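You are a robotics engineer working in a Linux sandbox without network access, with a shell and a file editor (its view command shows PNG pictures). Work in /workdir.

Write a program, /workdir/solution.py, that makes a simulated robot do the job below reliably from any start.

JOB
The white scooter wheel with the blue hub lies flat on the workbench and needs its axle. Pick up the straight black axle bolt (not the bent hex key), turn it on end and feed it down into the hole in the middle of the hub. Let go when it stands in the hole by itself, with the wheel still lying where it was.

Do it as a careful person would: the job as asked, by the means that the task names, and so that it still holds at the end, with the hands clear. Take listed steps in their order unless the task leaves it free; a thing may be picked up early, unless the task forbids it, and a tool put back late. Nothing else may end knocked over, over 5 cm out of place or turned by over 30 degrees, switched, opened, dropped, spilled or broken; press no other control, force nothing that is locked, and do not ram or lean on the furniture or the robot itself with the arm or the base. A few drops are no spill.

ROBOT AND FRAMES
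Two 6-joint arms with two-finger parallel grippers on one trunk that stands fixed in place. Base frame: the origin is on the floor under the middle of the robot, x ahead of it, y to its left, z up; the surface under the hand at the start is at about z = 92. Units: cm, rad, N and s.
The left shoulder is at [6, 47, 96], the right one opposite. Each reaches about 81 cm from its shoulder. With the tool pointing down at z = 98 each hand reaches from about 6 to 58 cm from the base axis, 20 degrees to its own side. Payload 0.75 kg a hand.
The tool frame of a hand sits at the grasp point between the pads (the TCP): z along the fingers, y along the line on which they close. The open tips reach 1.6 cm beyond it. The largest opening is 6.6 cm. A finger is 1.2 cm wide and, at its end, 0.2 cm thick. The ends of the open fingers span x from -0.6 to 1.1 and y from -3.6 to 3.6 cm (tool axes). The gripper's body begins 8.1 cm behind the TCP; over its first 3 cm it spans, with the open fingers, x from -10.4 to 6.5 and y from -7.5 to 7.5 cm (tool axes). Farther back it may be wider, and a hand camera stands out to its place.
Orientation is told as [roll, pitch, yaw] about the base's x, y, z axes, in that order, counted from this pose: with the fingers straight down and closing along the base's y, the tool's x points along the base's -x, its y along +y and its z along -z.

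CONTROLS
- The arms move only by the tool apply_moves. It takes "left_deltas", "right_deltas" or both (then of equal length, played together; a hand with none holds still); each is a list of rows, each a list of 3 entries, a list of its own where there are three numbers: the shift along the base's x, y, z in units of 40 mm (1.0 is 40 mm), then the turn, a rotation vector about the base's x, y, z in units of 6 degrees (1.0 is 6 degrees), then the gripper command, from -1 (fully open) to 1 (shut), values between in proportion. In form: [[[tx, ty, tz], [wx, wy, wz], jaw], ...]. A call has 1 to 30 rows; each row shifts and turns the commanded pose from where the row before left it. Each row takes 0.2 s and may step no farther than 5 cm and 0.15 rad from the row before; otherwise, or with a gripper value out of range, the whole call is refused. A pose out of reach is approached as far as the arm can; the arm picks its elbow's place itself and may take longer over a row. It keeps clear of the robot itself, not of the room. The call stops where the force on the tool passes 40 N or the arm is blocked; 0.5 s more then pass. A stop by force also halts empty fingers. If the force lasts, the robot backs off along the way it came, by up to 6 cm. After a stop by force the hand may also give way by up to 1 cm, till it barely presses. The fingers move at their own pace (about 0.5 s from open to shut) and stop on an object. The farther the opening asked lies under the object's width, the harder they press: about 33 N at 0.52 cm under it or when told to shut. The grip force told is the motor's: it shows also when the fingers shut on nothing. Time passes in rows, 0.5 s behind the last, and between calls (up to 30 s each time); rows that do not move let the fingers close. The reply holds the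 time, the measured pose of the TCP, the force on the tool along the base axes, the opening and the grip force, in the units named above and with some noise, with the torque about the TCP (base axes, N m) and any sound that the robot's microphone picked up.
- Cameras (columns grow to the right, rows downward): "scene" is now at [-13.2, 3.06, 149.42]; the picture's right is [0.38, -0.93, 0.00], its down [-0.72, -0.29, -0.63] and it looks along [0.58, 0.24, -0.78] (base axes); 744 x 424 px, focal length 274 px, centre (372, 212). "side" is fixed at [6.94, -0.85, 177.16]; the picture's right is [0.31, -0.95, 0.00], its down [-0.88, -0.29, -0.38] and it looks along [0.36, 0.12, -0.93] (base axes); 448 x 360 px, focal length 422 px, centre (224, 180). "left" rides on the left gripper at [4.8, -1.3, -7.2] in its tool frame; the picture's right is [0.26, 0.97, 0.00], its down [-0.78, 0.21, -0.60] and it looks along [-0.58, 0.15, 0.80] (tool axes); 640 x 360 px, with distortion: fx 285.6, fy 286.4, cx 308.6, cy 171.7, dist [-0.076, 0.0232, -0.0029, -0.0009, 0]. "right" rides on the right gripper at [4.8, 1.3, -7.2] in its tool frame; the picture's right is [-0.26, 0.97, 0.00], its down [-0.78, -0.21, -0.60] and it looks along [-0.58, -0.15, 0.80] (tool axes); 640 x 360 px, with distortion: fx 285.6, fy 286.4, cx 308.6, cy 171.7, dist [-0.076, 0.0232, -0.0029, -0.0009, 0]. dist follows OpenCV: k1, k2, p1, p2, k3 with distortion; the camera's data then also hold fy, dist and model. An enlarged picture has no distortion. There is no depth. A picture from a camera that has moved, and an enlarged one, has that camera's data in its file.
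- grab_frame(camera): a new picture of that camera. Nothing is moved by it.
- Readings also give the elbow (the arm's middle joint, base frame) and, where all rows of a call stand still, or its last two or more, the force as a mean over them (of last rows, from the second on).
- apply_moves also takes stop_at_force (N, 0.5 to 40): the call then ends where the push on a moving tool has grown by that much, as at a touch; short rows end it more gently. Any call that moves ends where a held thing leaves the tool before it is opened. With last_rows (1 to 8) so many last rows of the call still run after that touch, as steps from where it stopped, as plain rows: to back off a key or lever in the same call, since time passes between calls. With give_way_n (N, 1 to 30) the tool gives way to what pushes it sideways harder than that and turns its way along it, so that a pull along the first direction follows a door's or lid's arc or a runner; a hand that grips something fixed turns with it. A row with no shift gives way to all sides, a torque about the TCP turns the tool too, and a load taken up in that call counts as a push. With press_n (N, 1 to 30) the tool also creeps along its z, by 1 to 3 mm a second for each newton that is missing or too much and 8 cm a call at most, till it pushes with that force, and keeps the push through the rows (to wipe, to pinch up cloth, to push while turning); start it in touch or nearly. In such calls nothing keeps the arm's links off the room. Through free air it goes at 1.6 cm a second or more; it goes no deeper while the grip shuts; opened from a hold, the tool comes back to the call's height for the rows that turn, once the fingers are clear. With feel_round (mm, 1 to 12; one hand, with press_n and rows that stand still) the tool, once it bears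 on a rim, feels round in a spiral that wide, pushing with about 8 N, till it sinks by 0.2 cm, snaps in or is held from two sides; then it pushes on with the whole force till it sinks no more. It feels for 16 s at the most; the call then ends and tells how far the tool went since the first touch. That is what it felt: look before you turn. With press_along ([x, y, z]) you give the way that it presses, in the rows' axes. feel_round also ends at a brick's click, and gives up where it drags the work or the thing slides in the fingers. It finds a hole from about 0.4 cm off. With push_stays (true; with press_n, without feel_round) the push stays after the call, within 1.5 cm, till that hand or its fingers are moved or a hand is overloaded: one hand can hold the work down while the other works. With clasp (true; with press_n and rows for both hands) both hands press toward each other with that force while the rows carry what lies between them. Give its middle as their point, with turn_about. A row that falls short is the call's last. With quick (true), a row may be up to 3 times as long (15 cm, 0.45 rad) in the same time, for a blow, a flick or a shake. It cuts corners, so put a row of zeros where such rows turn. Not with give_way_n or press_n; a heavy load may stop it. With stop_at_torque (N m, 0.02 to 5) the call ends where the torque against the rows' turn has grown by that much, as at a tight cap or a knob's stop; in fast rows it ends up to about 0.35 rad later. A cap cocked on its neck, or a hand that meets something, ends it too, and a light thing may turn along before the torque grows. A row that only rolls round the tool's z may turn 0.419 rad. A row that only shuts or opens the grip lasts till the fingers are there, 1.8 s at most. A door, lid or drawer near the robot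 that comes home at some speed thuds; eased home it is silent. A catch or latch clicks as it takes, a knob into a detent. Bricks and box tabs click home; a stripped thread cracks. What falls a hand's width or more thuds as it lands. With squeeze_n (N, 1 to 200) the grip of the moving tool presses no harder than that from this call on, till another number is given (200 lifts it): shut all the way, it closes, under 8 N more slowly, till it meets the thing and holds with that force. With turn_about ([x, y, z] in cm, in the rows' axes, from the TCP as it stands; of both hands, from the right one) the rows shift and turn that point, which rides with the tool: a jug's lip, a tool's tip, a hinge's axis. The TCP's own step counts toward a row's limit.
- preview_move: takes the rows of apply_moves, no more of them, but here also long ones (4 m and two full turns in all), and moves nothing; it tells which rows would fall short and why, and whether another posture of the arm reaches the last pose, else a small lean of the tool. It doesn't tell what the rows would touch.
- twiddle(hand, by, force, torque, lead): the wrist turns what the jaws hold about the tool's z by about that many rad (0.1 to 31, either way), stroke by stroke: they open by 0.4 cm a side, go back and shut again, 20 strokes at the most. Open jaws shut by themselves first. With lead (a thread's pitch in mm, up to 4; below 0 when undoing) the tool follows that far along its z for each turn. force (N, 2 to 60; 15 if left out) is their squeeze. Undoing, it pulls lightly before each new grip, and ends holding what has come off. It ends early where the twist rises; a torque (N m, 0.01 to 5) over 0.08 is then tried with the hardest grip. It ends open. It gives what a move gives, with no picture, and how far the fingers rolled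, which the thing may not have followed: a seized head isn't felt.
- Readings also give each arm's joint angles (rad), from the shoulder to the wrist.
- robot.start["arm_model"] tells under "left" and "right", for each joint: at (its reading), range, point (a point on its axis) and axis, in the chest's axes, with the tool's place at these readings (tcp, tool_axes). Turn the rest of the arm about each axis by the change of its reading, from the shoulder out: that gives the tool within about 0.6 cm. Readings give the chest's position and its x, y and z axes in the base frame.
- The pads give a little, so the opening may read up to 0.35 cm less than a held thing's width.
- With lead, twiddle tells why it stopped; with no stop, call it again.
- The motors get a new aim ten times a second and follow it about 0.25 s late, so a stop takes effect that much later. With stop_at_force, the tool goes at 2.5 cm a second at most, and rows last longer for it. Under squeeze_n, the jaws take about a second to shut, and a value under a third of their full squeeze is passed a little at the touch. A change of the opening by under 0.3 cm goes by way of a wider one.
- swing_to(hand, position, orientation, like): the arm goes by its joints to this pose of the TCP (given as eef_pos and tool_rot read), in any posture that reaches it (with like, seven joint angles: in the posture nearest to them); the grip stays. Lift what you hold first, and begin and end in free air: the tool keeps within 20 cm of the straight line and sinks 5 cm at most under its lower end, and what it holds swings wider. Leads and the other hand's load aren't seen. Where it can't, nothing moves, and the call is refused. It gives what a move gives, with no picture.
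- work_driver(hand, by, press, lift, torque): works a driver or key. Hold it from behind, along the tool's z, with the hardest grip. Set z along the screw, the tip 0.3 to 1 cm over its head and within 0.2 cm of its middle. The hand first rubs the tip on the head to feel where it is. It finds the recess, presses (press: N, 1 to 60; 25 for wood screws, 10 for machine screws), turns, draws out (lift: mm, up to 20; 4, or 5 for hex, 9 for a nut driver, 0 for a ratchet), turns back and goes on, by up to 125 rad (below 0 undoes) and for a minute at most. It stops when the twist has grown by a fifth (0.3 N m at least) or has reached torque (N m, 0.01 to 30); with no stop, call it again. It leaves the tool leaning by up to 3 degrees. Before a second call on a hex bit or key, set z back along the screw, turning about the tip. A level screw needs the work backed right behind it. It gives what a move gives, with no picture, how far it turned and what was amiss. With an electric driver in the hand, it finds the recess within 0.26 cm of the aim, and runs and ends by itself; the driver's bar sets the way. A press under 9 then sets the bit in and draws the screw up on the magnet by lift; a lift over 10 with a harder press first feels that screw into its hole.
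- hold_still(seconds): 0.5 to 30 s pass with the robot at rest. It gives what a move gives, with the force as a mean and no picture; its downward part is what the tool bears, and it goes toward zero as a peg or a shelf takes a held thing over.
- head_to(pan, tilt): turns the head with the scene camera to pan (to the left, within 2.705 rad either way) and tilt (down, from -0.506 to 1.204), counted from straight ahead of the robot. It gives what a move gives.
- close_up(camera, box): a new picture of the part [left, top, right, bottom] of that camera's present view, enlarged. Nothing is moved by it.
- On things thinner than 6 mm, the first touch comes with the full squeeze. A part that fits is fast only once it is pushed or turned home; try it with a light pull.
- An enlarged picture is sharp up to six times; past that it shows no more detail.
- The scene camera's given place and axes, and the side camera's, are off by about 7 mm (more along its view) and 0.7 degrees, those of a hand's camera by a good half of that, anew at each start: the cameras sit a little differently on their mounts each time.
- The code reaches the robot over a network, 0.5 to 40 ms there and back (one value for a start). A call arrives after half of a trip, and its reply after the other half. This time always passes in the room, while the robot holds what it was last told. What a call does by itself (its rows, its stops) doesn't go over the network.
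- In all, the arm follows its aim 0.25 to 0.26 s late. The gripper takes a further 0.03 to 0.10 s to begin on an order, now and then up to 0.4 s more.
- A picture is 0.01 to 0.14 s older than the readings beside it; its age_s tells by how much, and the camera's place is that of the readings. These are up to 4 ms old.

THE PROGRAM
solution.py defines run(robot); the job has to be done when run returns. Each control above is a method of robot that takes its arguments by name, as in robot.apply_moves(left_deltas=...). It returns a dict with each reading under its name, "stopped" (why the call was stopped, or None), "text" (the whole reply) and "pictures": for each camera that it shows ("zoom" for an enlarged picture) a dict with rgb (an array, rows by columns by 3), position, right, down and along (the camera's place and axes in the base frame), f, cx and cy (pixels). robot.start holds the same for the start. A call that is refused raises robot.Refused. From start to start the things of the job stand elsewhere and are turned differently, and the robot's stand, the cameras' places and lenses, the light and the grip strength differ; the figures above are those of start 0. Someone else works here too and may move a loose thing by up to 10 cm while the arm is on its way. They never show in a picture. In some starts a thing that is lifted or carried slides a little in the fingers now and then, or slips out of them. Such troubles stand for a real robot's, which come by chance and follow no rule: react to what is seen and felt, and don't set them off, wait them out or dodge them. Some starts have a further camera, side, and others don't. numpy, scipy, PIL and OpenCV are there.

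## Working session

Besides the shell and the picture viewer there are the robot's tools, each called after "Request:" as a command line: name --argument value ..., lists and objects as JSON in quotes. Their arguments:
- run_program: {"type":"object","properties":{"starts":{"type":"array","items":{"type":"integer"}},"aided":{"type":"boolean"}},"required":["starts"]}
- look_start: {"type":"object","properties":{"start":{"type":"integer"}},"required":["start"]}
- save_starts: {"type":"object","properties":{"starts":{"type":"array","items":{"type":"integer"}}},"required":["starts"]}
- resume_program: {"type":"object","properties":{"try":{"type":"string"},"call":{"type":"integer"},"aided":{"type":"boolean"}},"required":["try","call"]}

Start 0 reads:
clock: 0.0
left_eef_pos: [31.13, 16.97, 112.98]
left_tool_rot: [0.01, 0.009, -0.002]
left_contact_force: [0.0, 0.7, -0.8]
left_moment: [-0.02, -0.06, -0.01]
left_gripper_width: 6.61
left_finger_force: 0.1
left_joint angles: [0.874, 0.157, 0.0, 1.134, 0.0, 1.862, 0.871]
left_elbow: [12.81, 39.15, 124.63]
right_eef_pos: [27.87, -8.15, 112.99]
right_tool_rot: [-0.011, 0.005, 0.002]
right_contact_force: [-0.1, 0.2, 0.9]
right_moment: [-0.02, 0.04, 0.01]
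right_gripper_width: 6.61
right_finger_force: 0.1
right_joint angles: [1.058, 0.4, 0.0, 0.771, 0.0, 1.981, 1.056]
right_elbow: [14.39, -32.0, 121.28]
chest position: [0.01, -0.01, 95.99]
chest axes: [[1.0, 0.0, 0.0], [0.0, 1.0, 0.0], [0.0, 0.0, 1.0]]
head pan, tilt: [0.387, 0.894]
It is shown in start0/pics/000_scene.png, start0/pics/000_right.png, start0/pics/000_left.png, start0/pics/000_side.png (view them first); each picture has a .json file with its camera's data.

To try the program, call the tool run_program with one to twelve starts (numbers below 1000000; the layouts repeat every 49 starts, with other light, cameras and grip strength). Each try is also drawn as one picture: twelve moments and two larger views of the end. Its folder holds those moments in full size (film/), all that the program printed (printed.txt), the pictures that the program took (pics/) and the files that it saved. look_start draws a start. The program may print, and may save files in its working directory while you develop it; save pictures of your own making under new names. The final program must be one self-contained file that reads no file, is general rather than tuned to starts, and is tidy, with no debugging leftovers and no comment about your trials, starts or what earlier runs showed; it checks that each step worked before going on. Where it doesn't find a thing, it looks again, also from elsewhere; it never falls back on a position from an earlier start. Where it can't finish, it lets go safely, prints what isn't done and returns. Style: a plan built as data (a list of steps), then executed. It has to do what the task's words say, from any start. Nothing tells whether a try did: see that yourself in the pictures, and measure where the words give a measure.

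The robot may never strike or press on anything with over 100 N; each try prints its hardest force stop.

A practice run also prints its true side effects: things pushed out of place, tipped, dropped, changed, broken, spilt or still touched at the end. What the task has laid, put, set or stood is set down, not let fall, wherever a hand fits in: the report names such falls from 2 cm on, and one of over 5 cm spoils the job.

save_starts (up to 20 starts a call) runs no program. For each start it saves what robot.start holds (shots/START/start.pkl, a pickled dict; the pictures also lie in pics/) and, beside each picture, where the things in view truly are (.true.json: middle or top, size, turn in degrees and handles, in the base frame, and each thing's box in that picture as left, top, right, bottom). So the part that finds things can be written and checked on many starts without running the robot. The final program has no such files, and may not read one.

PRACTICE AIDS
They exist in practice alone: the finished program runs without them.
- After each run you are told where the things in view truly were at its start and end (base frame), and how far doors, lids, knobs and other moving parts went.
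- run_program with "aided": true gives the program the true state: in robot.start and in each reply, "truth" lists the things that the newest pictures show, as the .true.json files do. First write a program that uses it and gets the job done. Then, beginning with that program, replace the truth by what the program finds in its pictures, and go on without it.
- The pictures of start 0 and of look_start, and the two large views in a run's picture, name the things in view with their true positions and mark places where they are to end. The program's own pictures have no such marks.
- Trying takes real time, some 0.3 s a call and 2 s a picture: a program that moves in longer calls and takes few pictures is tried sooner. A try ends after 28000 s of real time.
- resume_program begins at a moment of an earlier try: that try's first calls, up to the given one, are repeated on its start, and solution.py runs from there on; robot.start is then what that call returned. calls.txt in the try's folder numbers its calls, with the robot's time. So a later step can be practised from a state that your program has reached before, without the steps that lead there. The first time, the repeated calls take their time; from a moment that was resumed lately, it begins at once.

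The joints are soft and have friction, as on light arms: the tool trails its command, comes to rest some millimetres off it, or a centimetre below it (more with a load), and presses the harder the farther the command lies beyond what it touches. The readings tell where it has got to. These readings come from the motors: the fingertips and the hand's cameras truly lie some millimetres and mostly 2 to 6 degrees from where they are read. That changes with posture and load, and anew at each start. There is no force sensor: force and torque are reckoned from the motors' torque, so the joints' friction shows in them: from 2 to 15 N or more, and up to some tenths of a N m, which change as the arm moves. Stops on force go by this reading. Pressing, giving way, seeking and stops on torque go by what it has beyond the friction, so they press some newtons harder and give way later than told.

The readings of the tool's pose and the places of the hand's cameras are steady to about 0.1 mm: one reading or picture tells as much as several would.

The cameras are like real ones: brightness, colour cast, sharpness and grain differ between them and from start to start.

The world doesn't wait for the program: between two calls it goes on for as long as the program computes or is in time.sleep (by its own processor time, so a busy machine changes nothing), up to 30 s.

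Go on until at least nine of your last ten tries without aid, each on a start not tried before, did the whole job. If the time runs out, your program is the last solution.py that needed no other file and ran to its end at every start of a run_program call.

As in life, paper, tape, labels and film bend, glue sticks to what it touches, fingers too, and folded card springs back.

```bash
cd /workdir; ls -laR . | head -50; cat start0/pics/*.json; nproc; python3 -c "import cv2, scipy, numpy; print(cv2.__version__, scipy.__version__, numpy.__version__)"; pip list 2>/dev/null
```

```text
.:
total 16
drwxr-xr-x  4 agent agent 4096 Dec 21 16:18 .
drwxr-xr-x 22 root  root  4096 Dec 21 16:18 ..
drwxr-xr-x  2 agent agent 4096 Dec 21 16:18 pics
drwxr-xr-x  3 agent agent 4096 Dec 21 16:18 start0

./pics:
total 8
drwxr-xr-x 2 agent agent 4096 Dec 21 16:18 .
drwxr-xr-x 4 agent agent 4096 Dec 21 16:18 ..

./start0:
total 12
drwxr-xr-x 3 agent agent 4096 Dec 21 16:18 .
drwxr-xr-x 4 agent agent 4096 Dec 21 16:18 ..
drwxr-xr-x 2 agent agent 4096 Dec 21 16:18 pics

./start0/pics:
total 1316
drwxr-xr-x 2 agent agent   4096 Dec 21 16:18 .
drwxr-xr-x 3 agent agent   4096 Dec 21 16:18 ..
-rw-r--r-- 1 agent agent    275 Jan  1  1970 000_left.json
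-rw-r--r-- 1 agent agent 299248 Jan  1  1970 000_left.png
-rw-r--r-- 1 agent agent    276 Jan  1  1970 000_right.json
-rw-r--r-- 1 agent agent 314733 Jan  1  1970 000_right.png
-rw-r--r-- 1 agent agent    194 Jan  1  1970 000_scene.json
-rw-r--r-- 1 agent agent 428164 Jan  1  1970 000_scene.png
-rw-r--r-- 1 agent agent    195 Jan  1  1970 000_side.json
-rw-r--r-- 1 agent agent 274299 Jan  1  1970 000_side.png
{"position": [26.32, 15.66, 120.22], "right": [-0.2551, 0.9669, 0.0117], "down": [0.7806, 0.1988, 0.5926], "along": [0.5706, 0.1603, -0.8054], "f": 285.6, "cx": 308.6, "cy": 171.7, "fy": 286.4, "dist": [-0.076, 0.0232, -0.0029, -0.0009, 0], "model": "radial", "age_s": 0.036}{"position": [23.0, -6.81, 120.28], "right": [0.2542, 0.9671, -0.0109], "down": [0.7788, -0.1979, 0.5953], "along": [0.5735, -0.1599, -0.8035], "f": 285.6, "cx": 308.6, "cy": 171.7, "fy": 286.4, "dist": [-0.076, 0.0232, -0.0029, -0.0009, 0], "model": "radial", "age_s": 0.047}{"position": [-13.2, 3.06, 149.42], "right": [0.378, -0.9258, 0.0], "down": [-0.7214, -0.2945, -0.6268], "along": [0.5803, 0.2369, -0.7792], "f": 274.4, "cx": 372.0, "cy": 212.0, "age_s": 0.019}{"position": [6.94, -0.85, 177.16], "right": [0.3097, -0.9508, 0.0], "down": [-0.8809, -0.2869, -0.3763], "along": [0.3578, 0.1165, -0.9265], "f": 422.0, "cx": 224.0, "cy": 180.0, "age_s": 0.025}2
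4.12.0 1.16.1 2.3.5
```

View /workdir/start0/pics/000_scene.png

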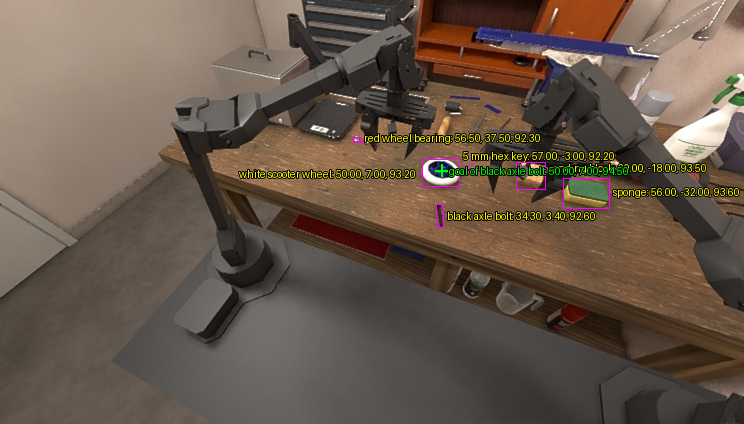

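View /workdir/start0/pics/000_right.png

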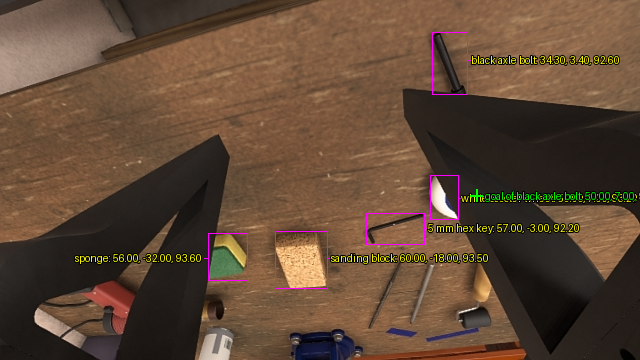

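View /workdir/start0/pics/000_left.png

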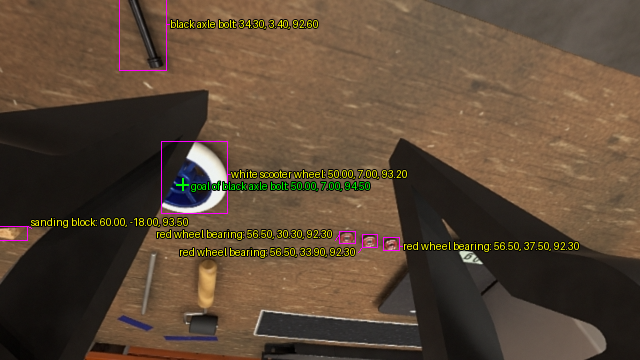

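View /workdir/start0/pics/000_side.png

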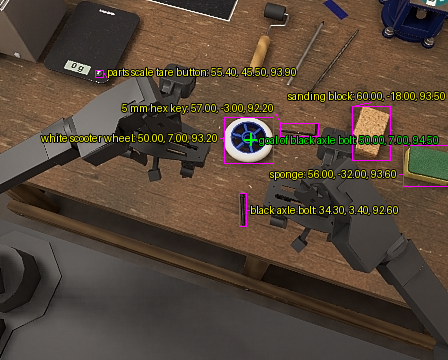

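Request:
save_starts --starts '[0,1,2,3,4,5,6,7,8,9,10,11,12,13,14,15,16,17,18,19]'

```text
shots/0: start.pkl, pics/000_scene.true.json, pics/000_right.true.json, pics/000_left.true.json, pics/000_side.true.json
shots/1: start.pkl, pics/000_scene.true.json, pics/000_right.true.json, pics/000_left.true.json, pics/000_side.true.json
shots/2: start.pkl, pics/000_scene.true.json, pics/000_right.true.json, pics/000_left.true.json, pics/000_side.true.json
shots/3: start.pkl, pics/000_scene.true.json, pics/000_right.true.json, pics/000_left.true.json, pics/000_side.true.json
shots/4: start.pkl, pics/000_scene.true.json, pics/000_right.true.json, pics/000_left.true.json, pics/000_side.true.json
shots/5: start.pkl, pics/000_scene.true.json, pics/000_right.true.json, pics/000_left.true.json, pics/000_side.true.json
shots/6: start.pkl, pics/000_scene.true.json, pics/000_right.true.json, pics/000_left.true.json, pics/000_side.true.json
shots/7: start.pkl, pics/000_scene.true.json, pics/000_right.true.json, pics/000_left.true.json, pics/000_side.true.json
shots/8: start.pkl, pics/000_scene.true.json, pics/000_right.true.json, pics/000_left.true.json, pics/000_side.true.json
shots/9: start.pkl, pics/000_scene.true.json, pics/000_right.true.json, pics/000_left.true.json, pics/000_side.true.json
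shots/10: start.pkl, pics/000_scene.true.json, pics/000_right.true.json, pics/000_left.true.json, pics/000_side.true.json
shots/11: start.pkl, pics/000_scene.true.json, pics/000_right.true.json, pics/000_left.true.json, pics/000_side.true.json
shots/12: start.pkl, pics/000_scene.true.json, pics/000_right.true.json, pics/000_left.true.json, pics/000_side.true.json
shots/13: start.pkl, pics/000_scene.true.json, pics/000_right.true.json, pics/000_left.true.json, pics/000_side.true.json
shots/14: start.pkl, pics/000_scene.true.json, pics/000_right.true.json, pics/000_left.true.json, pics/000_side.true.json
shots/15: start.pkl, pics/000_scene.true.json, pics/000_right.true.json, pics/000_left.true.json, pics/000_side.true.json
shots/16: start.pkl, pics/000_scene.true.json, pics/000_right.true.json, pics/000_left.true.json, pics/000_side.true.json
shots/17: start.pkl, pics/000_scene.true.json, pics/000_right.true.json, pics/000_left.true.json, pics/000_side.true.json
shots/18: start.pkl, pics/000_scene.true.json, pics/000_right.true.json, pics/000_left.true.json, pics/000_side.true.json
shots/19: start.pkl, pics/000_scene.true.json, pics/000_right.true.json, pics/000_left.true.json, pics/000_side.true.json
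```

```bash
cd /workdir; cat shots/0/pics/000_scene.true.json; echo; python3 -c "
import pickle, numpy as np
d=pickle.load(open('shots/0/start.pkl','rb'))
for k,v in d.items():
    if k=='pictures':
        for c,p in v.items(): print(c,{a:(b.shape if hasattr(b,'shape') and a=='rgb' else b) for a,b in p.items()})
    else: print(k,':',v)
"
```

```text
{"time_s": 0.0, "things": [{"name": "black axle bolt", "centre": [34.3, 3.4, 92.6], "size": [6.8, 1.1, 1.3], "yaw": -160.0, "tilt": 1, "foot_top_z": [91.9, 93.3], "box": [436, 204, 443, 227]}, {"name": "white scooter wheel", "centre": [50.0, 7.0, 93.2], "size": [11.0, 11.0, 2.4], "yaw": -90.0, "tilt": 0, "foot_top_z": [92.0, 94.4], "box": [422, 159, 459, 186]}, {"name": "red wheel bearing", "centre": [56.5, 30.3, 92.3], "size": [2.2, 2.2, 0.7], "yaw": -90.0, "tilt": 0, "foot_top_z": [92.0, 92.7]}, {"name": "5 mm hex key", "centre": [57.0, -3.0, 92.2], "size": [8.5, 3.3, 0.5], "yaw": -80.0, "tilt": 0, "foot_top_z": [92.0, 92.5], "box": [463, 168, 488, 173]}, {"name": "red wheel bearing", "centre": [56.5, 33.9, 92.3], "size": [2.2, 2.2, 0.7], "yaw": -90.0, "tilt": 0, "foot_top_z": [92.0, 92.7]}, {"name": "red wheel bearing", "centre": [56.5, 37.5, 92.3], "size": [2.2, 2.2, 0.7], "yaw": -90.0, "tilt": 0, "foot_top_z": [92.0, 92.7], "box": [353, 137, 360, 142]}, {"name": "sanding block", "centre": [60.0, -18.0, 93.5], "size": [11.0, 6.2, 3.0], "yaw": -5.0, "tilt": 0, "foot_top_z": [92.0, 95.0], "box": [516, 162, 545, 189]}, {"name": "sponge", "centre": [56.0, -32.0, 93.6], "corners": [[59.3, -36.3, 92.3], [58.7, -27.3, 92.3], [52.7, -27.7, 92.3], [53.3, -36.7, 93.7]], "top_z": 95.2, "box": [563, 178, 609, 208]}, {"name": "parts scale tare button", "centre": [55.4, 45.5, 93.9], "handles": [[55.4, 45.5, 94.1]], "moves": "slides",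 "axis": [0.0, 0.0, -1.0], "now": -0.0, "shut_open": [0.0, 0.2]}]}
stopped : None
text : clock: 0.0
left_eef_pos: [31.13, 16.97, 112.98]
left_tool_rot: [0.01, 0.009, -0.002]
left_contact_force: [0.0, 0.7, -0.8]
left_moment: [-0.02, -0.06, -0.01]
left_gripper_width: 6.61
left_finger_force: 0.1
left_joint angles: [0.874, 0.157, 0.0, 1.134, 0.0, 1.862, 0.871]
left_elbow: [12.81, 39.15, 124.63]
right_eef_pos: [27.87, -8.15, 112.99]
right_tool_rot: [-0.011, 0.005, 0.002]
right_contact_force: [-0.1, 0.2, 0.9]
right_moment: [-0.02, 0.04, 0.01]
right_gripper_width: 6.61
right_finger_force: 0.1
right_joint angles: [1.058, 0.4, 0.0, 0.771, 0.0, 1.981, 1.056]
right_elbow: [14.39, -32.0, 121.28]
chest position: [0.01, -0.01, 95.99]
chest axes: [[1.0, 0.0, 0.0], [0.0, 1.0, 0.0], [0.0, 0.0, 1.0]]
head pan, tilt: [0.387, 0.894]
clock : 0.0
left_eef_pos : [31.13, 16.97, 112.98]
left_tool_rot : [0.01, 0.009, -0.002]
left_contact_force : [0.0, 0.7, -0.8]
left_moment : [-0.02, -0.06, -0.01]
left_gripper_width : 6.61
left_finger_force : 0.1
left_joint angles : [0.874, 0.157, 0.0, 1.134, 0.0, 1.862, 0.871]
left_elbow : [12.81, 39.15, 124.63]
right_eef_pos : [27.87, -8.15, 112.99]
right_tool_rot : [-0.011, 0.005, 0.002]
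right_contact_force : [-0.1, 0.2, 0.9]
right_moment : [-0.02, 0.04, 0.01]
right_gripper_width : 6.61
right_finger_force : 0.1
right_joint angles : [1.058, 0.4, 0.0, 0.771, 0.0, 1.981, 1.056]
right_elbow : [14.39, -32.0, 121.28]
chest position : [0.01, -0.01, 95.99]
chest axes : [[1.0, 0.0, 0.0], [0.0, 1.0, 0.0], [0.0, 0.0, 1.0]]
head pan, tilt : [0.387, 0.894]
scene {'position': array([-13.2 ,   3.06, 149.42]), 'right': array([ 0.378 , -0.9258,  0.    ]), 'down': array([-0.7214, -0.2945, -0.6268]), 'along': array([ 0.5803,  0.2369, -0.7792]), 'f': 274.4, 'cx': 372.0, 'cy': 212.0, 'age_s': 0.019, 'rgb': (424, 744, 3)}
right {'position': array([ 23.  ,  -6.81, 120.28]), 'right': array([ 0.2542,  0.9671, -0.0109]), 'down': array([ 0.7788, -0.1979,  0.5953]), 'along': array([ 0.5735, -0.1599, -0.8035]), 'f': 285.6, 'cx': 308.6, 'cy': 171.7, 'fy': 286.4, 'dist': array([-0.076 ,  0.0232, -0.0029, -0.0009,  0.    ]), 'model': 'radial', 'age_s': 0.047, 'rgb': (360, 640, 3)}
left {'position': array([ 26.32,  15.66, 120.22]), 'right': array([-0.2551,  0.9669,  0.0117]), 'down': array([0.7806, 0.1988, 0.5926]), 'along': array([ 0.5706,  0.1603, -0.8054]), 'f': 285.6, 'cx': 308.6, 'cy': 171.7, 'fy': 286.4, 'dist': array([-0.076 ,  0.0232, -0.0029, -0.0009,  0.    ]), 'model': 'radial', 'age_s': 0.036, 'rgb': (360, 640, 3)}
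side {'position': array([  6.94,  -0.85, 177.16]), 'right': array([ 0.3097, -0.9508,  0.    ]), 'down': array([-0.8809, -0.2869, -0.3763]), 'along': array([ 0.3578,  0.1165, -0.9265]), 'f': 422.0, 'cx': 224.0, 'cy': 180.0, 'age_s': 0.025, 'rgb': (360, 448, 3)}
arm_model : {'left': {'at': [0.87389, 0.15743, 0.0, 1.13499, 0.00052, 1.86296, 0.87162], 'range': [[-3.05433, 3.05433], [-1.81514, 1.22173], [0.0, 0.0], [0.03491, 3.10669], [-3.05433, 3.05433], [-1.8326, 2.19911], [-3.05433, 3.05433]], 'point': [[6.0, 47.0, -4.8], [6.0, 47.0, 0.0], [6.0, 47.0, 0.0], [12.79, 38.88, 28.7], [25.13, 24.14, 34.19], [31.31, 16.77, 36.94], [31.21, 16.87, 26.47]], 'axis': [[0.0, 0.0, -1.0], [0.7668, 0.6418, 0.0], [0.0, 0.0, 0.0], [0.7668, 0.6418, 0.0], [-0.6171, 0.7373, -0.2749], [0.7669, 0.6417, -0.0005], [0.0091, -0.0101, 0.9999]], 'slides': [False, False, False, False, False, False, False], 'tcp': [31.13, 16.97, 16.97], 'tool_axes': [[-1.0, 0.0017, 0.0083], [0.0018, 0.9999, 0.0101], [-0.0083, 0.0101, -0.9999]]}, 'right': {'at': [1.05802, 0.39951, 0.0, 0.77231, 0.00017, 1.98165, 1.0561], 'range': [[-3.05433, 3.05433], [-1.81514, 1.22173], [0.0, 0.0], [0.03491, 3.10669], [-3.05433, 3.05433], [-1.8326, 2.19911], [-3.05433, 3.05433]], 'point': [[6.0, -47.0, -4.81], [6.0, -47.0, 0.0], [6.0, -47.0, 0.0], [14.42, -32.05, 25.32], [23.46, -15.99, 33.09], [27.98, -7.96, 36.98], [27.92, -8.07, 26.5]], 'axis': [[0.0, 0.0, 1.0], [-0.8714, 0.4906, 0.0], [0.0, 0.0, 0.0], [-0.8714, 0.4906, 0.0], [0.452, 0.803, 0.3885], [-0.8714, 0.4905, 0.0001], [-0.0059, -0.0102, -0.9999]], 'slides': [False, False, False, False, False, False, False], 'tcp': [27.87, -8.16, 17.0], 'tool_axes': [[-1.0, -0.0012, 0.0051], [-0.0012, 0.9999, -0.0102], [-0.0051, -0.0102, -0.9999]]}}
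```

Request:
save_starts --starts '[20,21,22,23,24,25,26,27,28,29]'

```text
shots/20: start.pkl, pics/000_scene.true.json, pics/000_right.true.json, pics/000_left.true.json, pics/000_side.true.json
shots/21: start.pkl, pics/000_scene.true.json, pics/000_right.true.json, pics/000_left.true.json, pics/000_side.true.json
shots/22: start.pkl, pics/000_scene.true.json, pics/000_right.true.json, pics/000_left.true.json, pics/000_side.true.json
shots/23: start.pkl, pics/000_scene.true.json, pics/000_right.true.json, pics/000_left.true.json, pics/000_side.true.json
shots/24: start.pkl, pics/000_scene.true.json, pics/000_right.true.json, pics/000_left.true.json, pics/000_side.true.json
shots/25: start.pkl, pics/000_scene.true.json, pics/000_right.true.json, pics/000_left.true.json, pics/000_side.true.json
shots/26: start.pkl, pics/000_scene.true.json, pics/000_right.true.json, pics/000_left.true.json, pics/000_side.true.json
shots/27: start.pkl, pics/000_scene.true.json, pics/000_right.true.json, pics/000_left.true.json, pics/000_side.true.json
shots/28: start.pkl, pics/000_scene.true.json, pics/000_right.true.json, pics/000_left.true.json, pics/000_side.true.json
shots/29: start.pkl, pics/000_scene.true.json, pics/000_right.true.json, pics/000_left.true.json, pics/000_side.true.json
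```

```bash
cd /workdir; cat > summ.py <<'E'
import pickle, json, glob, numpy as np
from PIL import Image
for s in range(30):
    d=pickle.load(open(f'shots/{s}/start.pkl','rb'))
    th={}
    for f in glob.glob(f'shots/{s}/pics/*.true.json'):
        for t in json.load(open(f))['things']: th[t['name']]=t
    b=th['black axle bolt'];w=th['white scooter wheel'];h=th.get('5 mm hex key',{})
    print(s,list(d['pictures']),'B',b['centre'],b['yaw'],b['size'],'W',w['centre'],w['size'],'H',h.get('centre'),h.get('yaw'),'L',d['left_eef_pos'],'R',d['right_eef_pos'],d['head pan, tilt'], d['chest position'])
ims=[pickle.load(open(f'shots/{s}/start.pkl','rb'))['pictures']['scene']['rgb'] for s in range(12)]
Image.fromarray(np.vstack([np.hstack(ims[i*3:i*3+3]) for i in range(4)])).save('pics/m_scene.png')
E
python3 summ.py
```

```text
0 ['scene', 'right', 'left', 'side'] B [34.3, 3.4, 92.6] -160.0 [6.8, 1.1, 1.3] W [50.0, 7.0, 93.2] [11.0, 11.0, 2.4] H [57.0, -3.0, 92.2] -80.0 L [31.13, 16.97, 112.98] R [27.87, -8.15, 112.99] [0.387, 0.894] [0.01, -0.01, 95.99]
1 ['scene', 'right', 'left', 'side'] B [39.0, 13.2, 92.6] -180.0 [6.8, 1.1, 1.3] W [50.0, 17.0, 93.2] [11.0, 11.0, 2.4] H [57.0, 7.0, 92.2] -80.0 L [31.96, 27.07, 113.12] R [30.05, -46.99, 115.83] [0.649, 0.684] [0.0, 0.0, 96.0]
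2 ['scene', 'right', 'left', 'side'] B [44.5, -1.9, 92.6] -52.0 [6.8, 1.1, 1.3] W [55.0, 2.0, 93.2] [11.0, 11.0, 2.4] H [62.0, -8.0, 92.2] -80.0 L [31.31, 16.68, 113.06] R [27.45, -9.37, 113.03] [-0.176, 0.892] [0.03, -0.01, 95.99]
3 ['scene', 'right', 'left', 'side'] B [49.8, -3.8, 92.6] 52.0 [6.8, 1.1, 1.3] W [55.0, 22.0, 93.2] [11.0, 11.0, 2.4] H [62.0, 12.0, 92.2] -80.0 L [30.31, 18.4, 113.04] R [28.6, -5.18, 112.94] [-0.134, 0.597] [0.01, 0.01, 96.01]
4 ['scene', 'right', 'left', 'side'] B [51.8, -10.4, 92.6] -41.0 [6.8, 1.1, 1.3] W [55.0, 2.0, 93.2] [11.0, 11.0, 2.4] H None None L [26.6, 11.44, 113.05] R [24.27, -66.74, 112.33] [0.178, 0.904] [0.01, -0.01, 96.0]
5 ['scene', 'right', 'left', 'side'] B [42.6, -4.4, 92.6] 33.0 [6.8, 1.1, 1.3] W [50.0, 12.0, 93.2] [11.0, 11.0, 2.4] H [57.0, 2.0, 92.2] -80.0 L [25.66, 13.57, 113.08] R [27.99, -7.82, 112.93] [0.113, 0.555] [-0.0, -0.02, 96.0]
6 ['scene', 'right', 'left', 'side'] B [40.6, -26.1, 92.6] -59.0 [6.8, 1.1, 1.3] W [50.0, -3.0, 93.2] [11.0, 11.0, 2.4] H [57.0, -13.0, 92.2] -80.0 L [39.71, 46.97, 112.46] R [28.37, -21.23, 113.14] [-0.307, 0.974] [0.01, -0.02, 96.0]
7 ['scene', 'right', 'left', 'side'] B [40.4, 2.4, 92.6] -19.0 [6.8, 1.1, 1.3] W [55.0, 12.0, 93.2] [11.0, 11.0, 2.4] H [62.0, 2.0, 92.2] -80.0 L [28.44, 21.14, 113.1] R [28.08, -7.35, 112.92] [-0.045, 0.728] [-0.0, 0.01, 96.01]
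8 ['scene', 'right', 'left', 'side'] B [31.8, 1.3, 92.6] 166.0 [6.8, 1.1, 1.3] W [50.0, 12.0, 93.2] [11.0, 11.0, 2.4] H [57.0, 2.0, 92.2] -80.0 L [30.46, 18.21, 113.05] R [28.03, -7.59, 112.97] [0.468, 0.963] [-0.01, 0.01, 96.01]
9 ['scene', 'right', 'left', 'side'] B [52.1, -11.7, 92.6] -72.0 [6.8, 1.1, 1.3] W [55.0, 12.0, 93.2] [11.0, 11.0, 2.4] H [62.0, 2.0, 92.2] -80.0 L [26.33, 12.19, 112.99] R [25.76, -65.17, 112.24] [-0.314, 0.951] [-0.01, -0.01, 96.0]
10 ['scene', 'right', 'left', 'side'] B [47.7, -9.4, 92.6] -88.0 [6.8, 1.1, 1.3] W [50.0, 7.0, 93.2] [11.0, 11.0, 2.4] H [57.0, -3.0, 92.2] -80.0 L [27.18, 10.24, 113.02] R [27.22, -9.91, 112.96] [0.073, 0.782] [0.0, -0.0, 96.0]
11 ['scene', 'right', 'left', 'side'] B [46.2, -29.8, 92.6] 61.0 [6.8, 1.1, 1.3] W [50.0, -3.0, 93.2] [11.0, 11.0, 2.4] H [57.0, -13.0, 92.2] -80.0 L [30.04, 47.03, 115.84] R [35.79, -36.47, 113.19] [-0.169, 0.738] [-0.01, -0.0, 96.0]
12 ['scene', 'right', 'left', 'side'] B [31.8, -9.7, 92.6] 177.0 [6.8, 1.1, 1.3] W [50.0, 7.0, 93.2] [11.0, 11.0, 2.4] H [57.0, -3.0, 92.2] -80.0 L [26.86, 11.1, 113.0] R [26.52, -11.73, 115.88] [-0.302, 0.78] [0.02, -0.0, 96.01]
13 ['scene', 'right', 'left', 'side'] B [39.6, -0.1, 92.6] -140.0 [6.8, 1.1, 1.3] W [50.0, 17.0, 93.2] [11.0, 11.0, 2.4] H [57.0, 7.0, 92.2] -80.0 L [27.61, 22.24, 115.36] R [27.66, -8.88, 113.04] [-0.059, 0.848] [-0.01, -0.0, 96.02]
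14 ['scene', 'right', 'left', 'side'] B [48.3, -27.9, 92.6] -139.0 [6.8, 1.1, 1.3] W [50.0, -3.0, 93.2] [11.0, 11.0, 2.4] H [57.0, -13.0, 92.2] -80.0 L [30.07, 47.0, 116.65] R [30.22, -28.98, 116.99] [0.033, 0.663] [-0.01, -0.0, 96.0]
15 ['scene', 'right', 'left', 'side'] B [47.6, -19.6, 92.6] 167.0 [6.8, 1.1, 1.3] W [50.0, -3.0, 93.2] [11.0, 11.0, 2.4] H [57.0, -13.0, 92.2] -80.0 L [28.63, 5.15, 112.96] R [32.42, -26.44, 113.09] [-0.435, 0.873] [-0.01, -0.01, 95.99]
16 ['scene', 'right', 'left', 'side'] B [39.4, 8.1, 92.6] -149.0 [6.8, 1.1, 1.3] W [50.0, 7.0, 93.2] [11.0, 11.0, 2.4] H [57.0, -3.0, 92.2] -80.0 L [30.24, 18.53, 115.95] R [30.05, -47.02, 115.8] [-0.272, 0.944] [0.0, 0.02, 96.0]
17 ['scene', 'right', 'left', 'side'] B [44.1, -5.8, 92.6] 30.0 [6.8, 1.1, 1.3] W [50.0, 17.0, 93.2] [11.0, 11.0, 2.4] H [57.0, 7.0, 92.2] -80.0 L [29.95, 19.05, 113.1] R [27.34, -9.68, 112.95] [0.367, 0.96] [-0.01, -0.01, 95.98]
18 ['scene', 'right', 'left', 'side'] B [42.7, -2.2, 92.6] -177.0 [6.8, 1.1, 1.3] W [55.0, 12.0, 93.2] [11.0, 11.0, 2.4] H [62.0, 2.0, 92.2] -80.0 L [26.53, 11.79, 113.03] R [27.29, -9.95, 112.95] [0.312, 0.874] [-0.01, 0.01, 96.01]
19 ['scene', 'right', 'left', 'side'] B [47.4, -23.3, 92.6] -75.0 [6.8, 1.1, 1.3] W [55.0, 2.0, 93.2] [11.0, 11.0, 2.4] H [62.0, -8.0, 92.2] -80.0 L [28.49, 5.96, 112.97] R [28.36, -21.26, 113.09] [-0.236, 0.766] [-0.01, -0.0, 96.01]
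20 ['scene', 'right', 'left', 'side'] B [40.4, -1.8, 92.6] 111.0 [6.8, 1.1, 1.3] W [50.0, 7.0, 93.2] [11.0, 11.0, 2.4] H [57.0, -3.0, 92.2] -80.0 L [30.82, 17.51, 113.06] R [27.52, -9.18, 113.02] [0.365, 1.004] [0.0, 0.0, 96.0]
21 ['scene', 'right', 'left', 'side'] B [51.4, -10.7, 92.6] 79.0 [6.8, 1.1, 1.3] W [50.0, 7.0, 93.2] [11.0, 11.0, 2.4] H [57.0, -3.0, 92.2] -80.0 L [27.82, 8.33, 112.96] R [26.22, -12.44, 113.0] [-0.162, 0.812] [-0.03, 0.0, 96.0]
22 ['scene', 'right', 'left', 'side'] B [36.8, -7.0, 92.6] -53.0 [6.8, 1.1, 1.3] W [50.0, 7.0, 93.2] [11.0, 11.0, 2.4] H [57.0, -3.0, 92.2] -80.0 L [26.15, 12.64, 113.06] R [26.91, -10.95, 115.48] [-0.204, 0.731] [0.01, 0.01, 96.02]
23 ['scene', 'right', 'left', 'side'] B [35.5, 2.3, 92.6] -148.0 [6.8, 1.1, 1.3] W [50.0, 22.0, 93.2] [11.0, 11.0, 2.4] H [57.0, 12.0, 92.2] -80.0 L [30.56, 28.59, 117.5] R [30.06, -46.96, 115.85] [0.482, 0.976] [-0.01, -0.01, 96.01]
24 ['scene', 'right', 'left', 'side'] B [44.8, -3.5, 92.6] 6.0 [6.8, 1.1, 1.3] W [55.0, 2.0, 93.2] [11.0, 11.0, 2.4] H [62.0, -8.0, 92.2] -80.0 L [26.07, 12.8, 113.05] R [27.04, -10.49, 113.04] [-0.361, 0.82] [0.01, 0.01, 96.0]
25 ['scene', 'right', 'left', 'side'] B [40.6, -3.4, 92.6] -107.0 [6.8, 1.1, 1.3] W [50.0, 22.0, 93.2] [11.0, 11.0, 2.4] H [57.0, 12.0, 92.2] -80.0 L [28.96, 20.45, 113.11] R [28.01, -7.58, 113.04] [-0.168, 0.946] [0.0, 0.0, 96.0]
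26 ['scene', 'right', 'left', 'side'] B [46.4, -8.7, 92.6] -149.0 [6.8, 1.1, 1.3] W [55.0, 2.0, 93.2] [11.0, 11.0, 2.4] H [62.0, -8.0, 92.2] -80.0 L [26.82, 11.12, 113.02] R [26.17, -12.45, 113.02] [-0.257, 0.78] [0.02, -0.01, 96.01]
27 ['scene', 'right', 'left', 'side'] B [43.5, -8.6, 92.6] 15.0 [6.8, 1.1, 1.3] W [55.0, 12.0, 93.2] [11.0, 11.0, 2.4] H [62.0, 2.0, 92.2] -80.0 L [26.19, 12.49, 113.03] R [27.62, -8.94, 113.03] [-0.07, 0.773] [-0.01, -0.0, 96.01]
28 ['scene', 'right', 'left', 'side'] B [47.2, -21.7, 92.6] 159.0 [6.8, 1.1, 1.3] W [50.0, -3.0, 93.2] [11.0, 11.0, 2.4] H [57.0, -13.0, 92.2] -80.0 L [30.06, 46.98, 115.75] R [29.5, -19.67, 113.14] [-0.4, 0.716] [0.0, -0.01, 96.0]
29 ['scene', 'right', 'left', 'side'] B [39.1, 6.5, 92.6] 115.0 [6.8, 1.1, 1.3] W [50.0, 22.0, 93.2] [11.0, 11.0, 2.4] H [57.0, 12.0, 92.2] -80.0 L [31.55, 27.42, 113.14] R [30.07, -46.97, 115.8] [0.476, 0.698] [-0.02, 0.01, 96.02]
```

View /workdir/pics/m_scene.png

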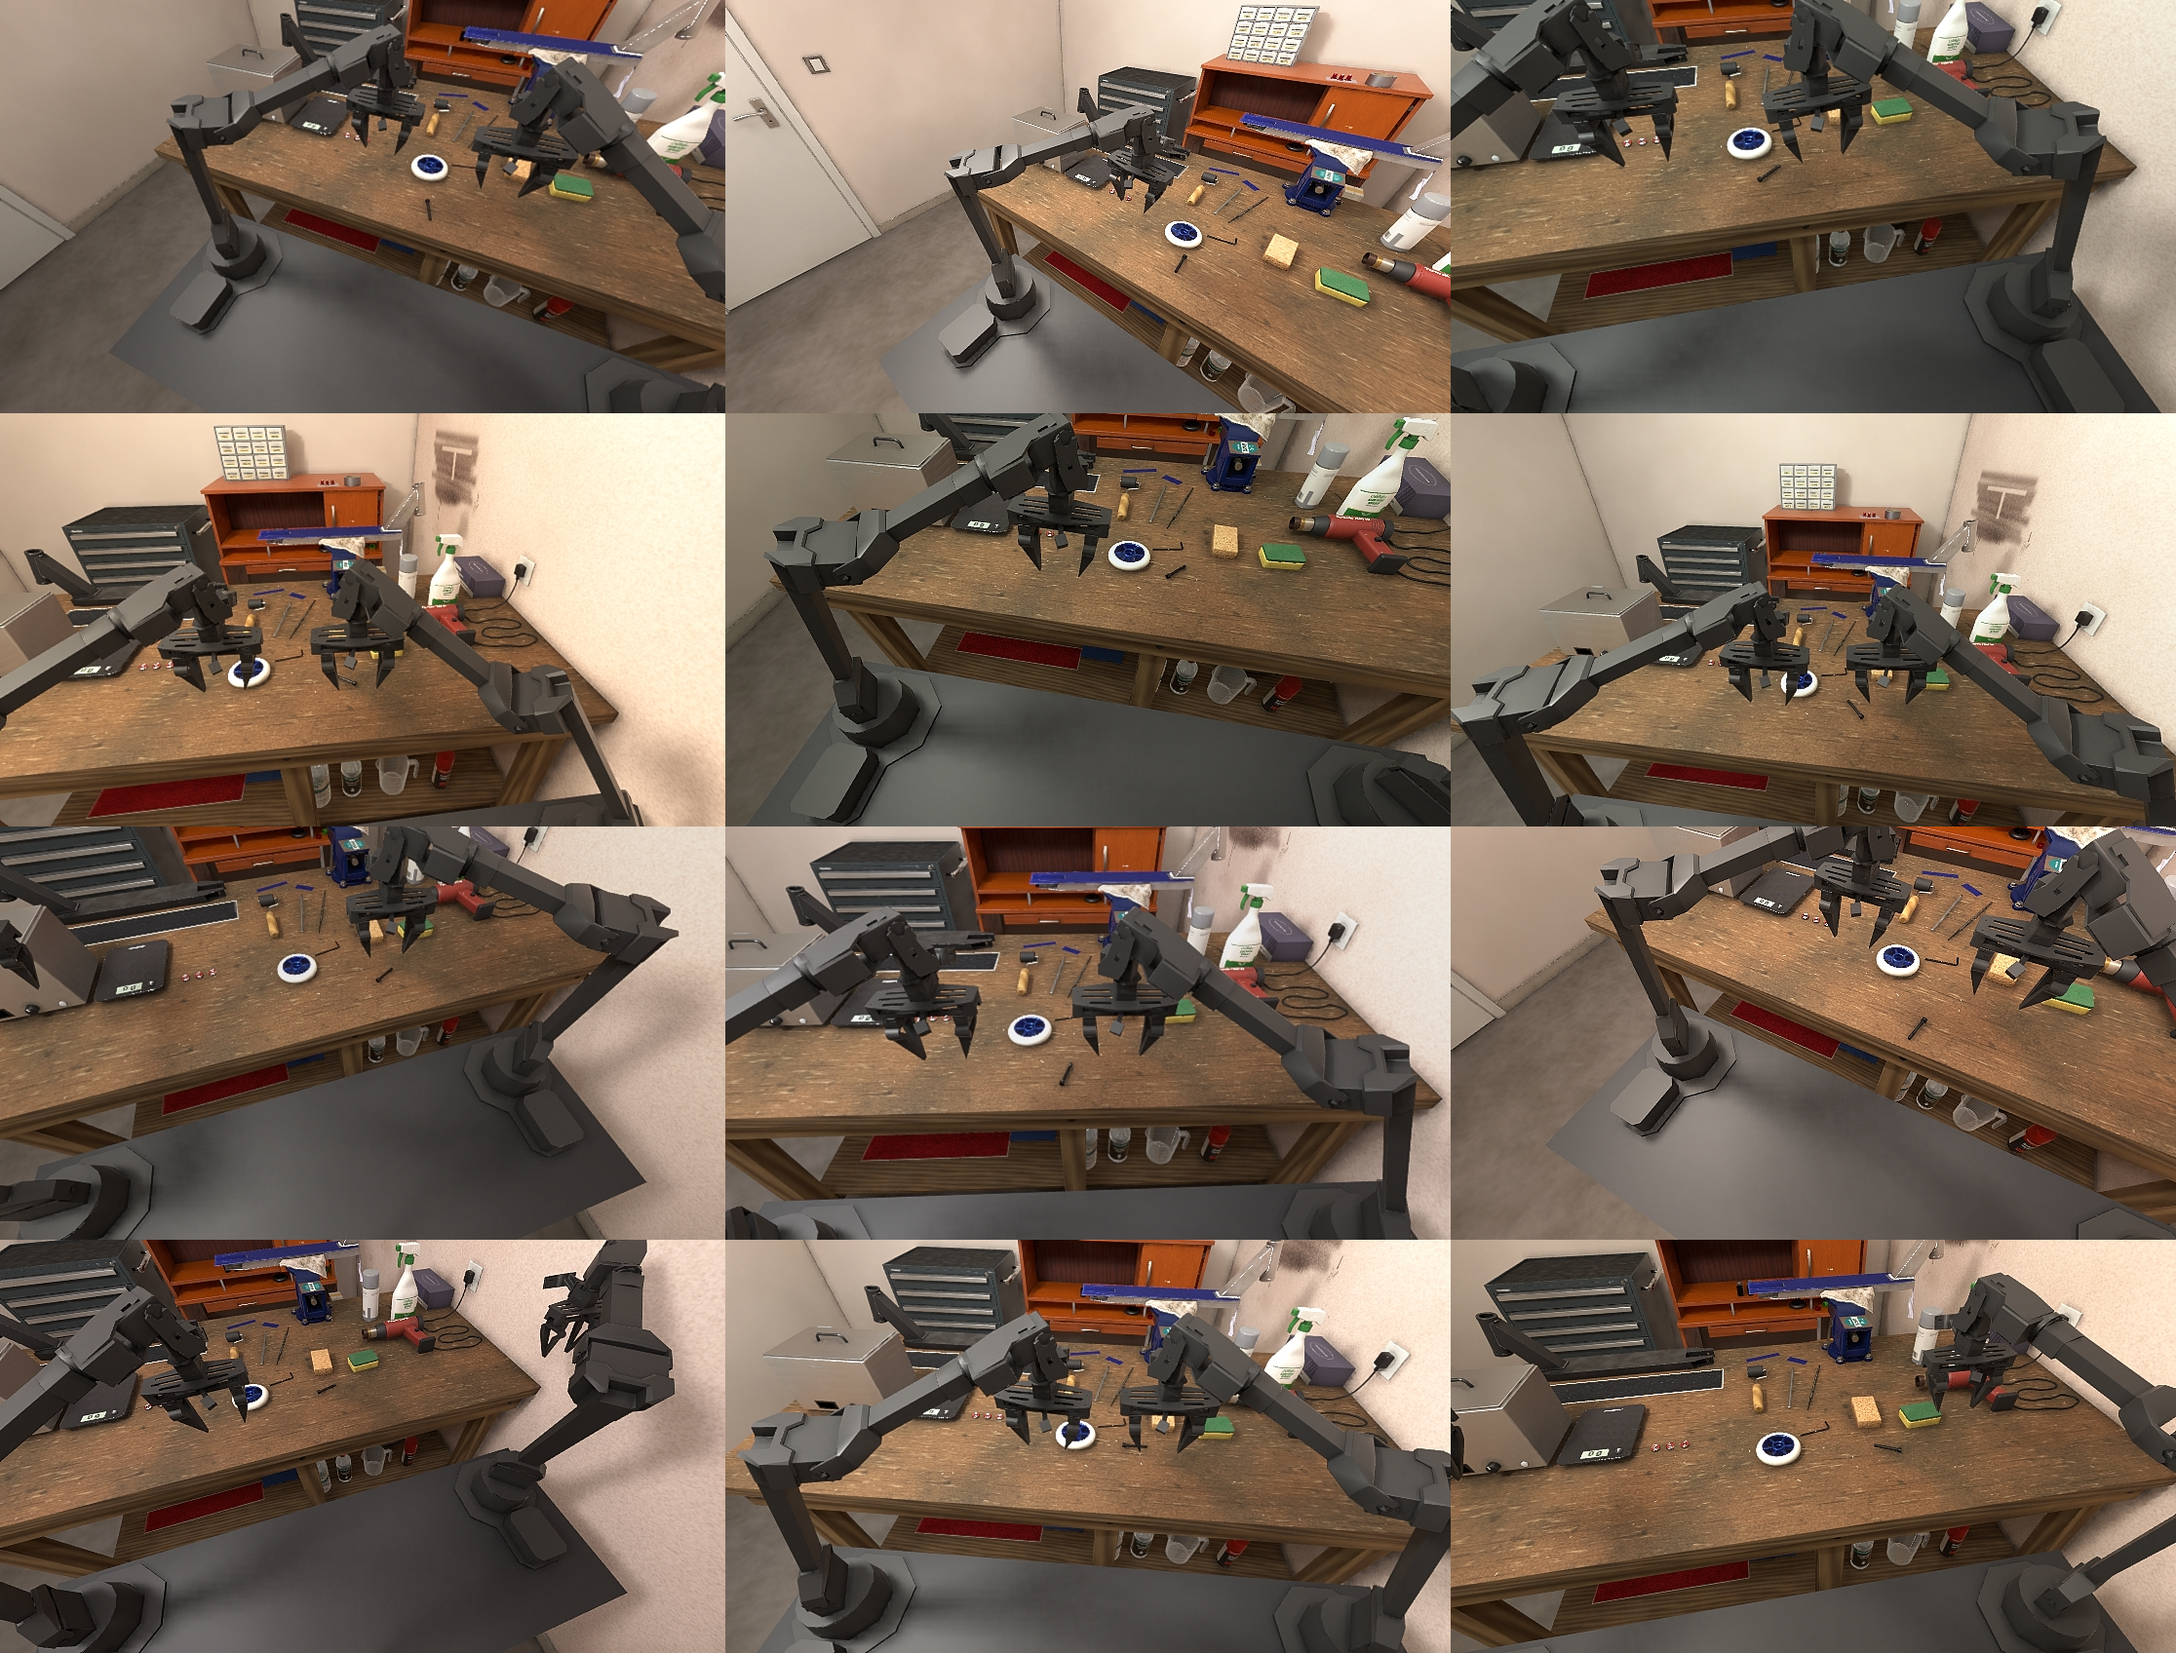

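```bash
cd /workdir; cat > solution.py <<'E'
import numpy as np
def proj(p,X):
    d=np.array(X)-p['position']; z=d@p['along']
    return p['cx']+p['f']*(d@p['right'])/z, p['cy']+p['f']*(d@p['down'])/z
def run(robot):
    s=robot.start
    T={t['name']:t for t in s['truth']} if isinstance(s['truth'],list) else s['truth']
    print(s['truth'])
    for cam in ['scene','side']:
        p=s['pictures'][cam]
        for n in ['white scooter wheel','black axle bolt']:
            u,v=proj(p,T[n]['centre'])
            r=robot.close_up(camera=cam,box=[int(u-30),int(v-25),int(u+30),int(v+25)])
            z=r['pictures']['zoom']
            print({k:(v if k!='rgb' else v.shape) for k,v in z.items()}, r['clock'] if 'clock' in r else None)
            print(r['text'])
    # left hand above wheel
    r=robot.apply_moves(left_deltas=[[[0.45,-0.3,-0.2],[0,0,0],-1]]*10,right_deltas=[[[0,-0.5,0],[0,0,0],-1]]*10)
    print(r['text']); print(r.keys(), r['pictures'].keys())
    r=robot.grab_frame(camera='left')
    print(r['text'])
    p=r['pictures']['left']
    u,v=proj(p,T['white scooter wheel']['centre'])
    r=robot.close_up(camera='left',box=[int(u-60),max(0,int(v-50)),int(u+60),int(v+50)])
    z=r['pictures']['zoom']
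    print({k:(v if k!='rgb' else v.shape) for k,v in z.items()})
    r=robot.preview_move(left_deltas=[[[0,0,0],[0,-15,0],-1]])
    print(r)
E
```

```text
(no output)
```

Request:
run_program --starts '[0]' --aided true

```text
start 0: the program ran to its end; ended at 2 s after 8 calls; force stops 0; side effects: none; picture: runs/003_start0/film.png
truly, at the start (base frame, cm): black axle bolt middle [34.3, 3.4, 92.6], turned -160.0 degrees; white scooter wheel middle [50.0, 7.0, 93.2], turned -90.0 degrees; red wheel bearing middle [56.5, 30.3, 92.3], turned -90.0 degrees; 5 mm hex key middle [57.0, -3.0, 92.2], turned -80.0 degrees; red wheel bearing middle [56.5, 33.9, 92.3], turned -90.0 degrees; red wheel bearing middle [56.5, 37.5, 92.3], turned -90.0 degrees; sanding block middle [60.0, -18.0, 93.5], turned -5.0 degrees; sponge middle [56.0, -32.0, 93.6]; parts scale tare button middle [55.4, 45.5, 93.9], slid to -0.0 (shut 0.0, open 0.2)
truly, at the end (base frame, cm): black axle bolt middle [34.3, 3.4, 92.6], turned -160.0 degrees; white scooter wheel middle [50.0, 7.0, 93.2], turned -90.0 degrees; 5 mm hex key middle [57.0, -3.0, 92.2], turned -80.0 degrees; rubber tape roller middle [76.7, 9.7, 93.5], turned -90.0 degrees; sponge middle [56.0, -32.0, 93.6]; sanding block middle [60.0, -18.0, 93.5], turned -5.0 degrees; parts scale tare button middle [55.4, 45.5, 93.9], slid to -0.0 (shut 0.0, open 0.2); smooth steel rod middle [78.0, 0.5, 92.4], turned -10.0 degrees; round steel file middle [77.0, -6.5, 92.4], turned -18.0 degrees
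truly, parts that move: parts scale tare button slides from 0 (shut) to 2 (open) mm: -0 at the start, -0 to -0 on the way, -0 at the end
st axes: [[1.0, 0.0, 0.0], [0.0, 1.0, 0.0], [0.0, 0.0, 1.0]]
head pan, tilt: [0.387, 0.894]
dict_keys(['stopped', 'text', 'clock', 'left_eef_pos', 'left_tool_rot', 'left_contact_force', 'left_moment', 'left_gripper_width', 'left_finger_force', 'left_joint angles', 'left_elbow', 'left hand out of reach, approached as far as the arm can', 'right_eef_pos', 'right_tool_rot', 'right_contact_force', 'right_moment', 'right_gripper_width', 'right_finger_force', 'right_joint angles', 'right_elbow', "left joints allow a turn about the tool's z of", "right joints allow a turn about the tool's z of", 'chest position', 'chest axes', 'head pan, tilt', 'truth', 'pictures']) dict_keys([])
taken
{'position': array([ 36.55,   8.93, 115.53]), 'right': array([-0.2549,  0.9669,  0.0079]), 'down': array([0.779 , 0.2006, 0.594 ]), 'along': array([ 0.5729,  0.1576, -0.8044]), 'f': 1010.4, 'cx': 544.9, 'cy': 306.7, 'age_s': 0.046, 'rgb': (358, 640, 3)}
{'stopped': None, 'text': 'every row is in reach', 'every row is in reach': '', 'truth': [{'name': 'black axle bolt', 'centre': [34.3, 3.4, 92.6], 'size': [6.8, 1.1, 1.3], 'yaw': -160.0, 'tilt': 1, 'foot_top_z': [91.9, 93.3]}, {'name': 'white scooter wheel', 'centre': [50.0, 7.0, 93.2], 'size': [11.0, 11.0, 2.4], 'yaw': -90.0, 'tilt': 0, 'foot_top_z': [92.0, 94.4]}, {'name': '5 mm hex key', 'centre': [57.0, -3.0, 92.2], 'size': [8.5, 3.3, 0.5], 'yaw': -80.0, 'tilt': 0, 'foot_top_z': [92.0, 92.5]}, {'name': 'rubber tape roller', 'centre': [76.7, 9.7, 93.5], 'size': [5.3, 20.4, 2.8], 'yaw': -90.0, 'tilt': 0, 'foot_top_z': [92.0, 94.9]}, {'name': 'red wheel bearing', 'centre': [56.5, 37.5, 92.3], 'size': [2.2, 2.2,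 0.7], 'yaw': -90.0, 'tilt': 0, 'foot_top_z': [92.0, 92.7]}, {'name': 'sponge', 'centre': [56.0, -32.0, 93.6], 'corners': [[59.3, -36.3, 92.3], [58.7, -27.3, 92.3], [52.7, -27.7, 92.3], [53.3, -36.7, 93.7]], 'top_z': 95.2}, {'name': 'sanding block', 'centre': [60.0, -18.0, 93.5], 'size': [11.0, 6.2, 3.0], 'yaw': -5.0, 'tilt': 0, 'foot_top_z': [92.0, 95.0]}, {'name': 'parts scale tare button', 'centre': [55.4, 45.5, 93.9], 'handles': [[55.4, 45.5, 94.1]], 'moves': 'slides', 'axis': [0.0, 0.0, -1.0], 'now': -0.0, 'shut_open': [0.0, 0.2]}, {'name': 'smooth steel rod', 'centre': [78.0, 0.5, 92.4], 'size': [22.0, 0.7, 0.7], 'yaw': -10.0, 'tilt': 0, 'foot_top_z': [92.0, 92.7]}, {'name': 'round steel file', 'centre': [77.0, -6.5, 92.4], 'size': [25.0, 0.7, 0.7], 'yaw': -18.0, 'tilt': 0, 'foot_top_z': [92.0, 92.7]}], 'pictures': {}}
```

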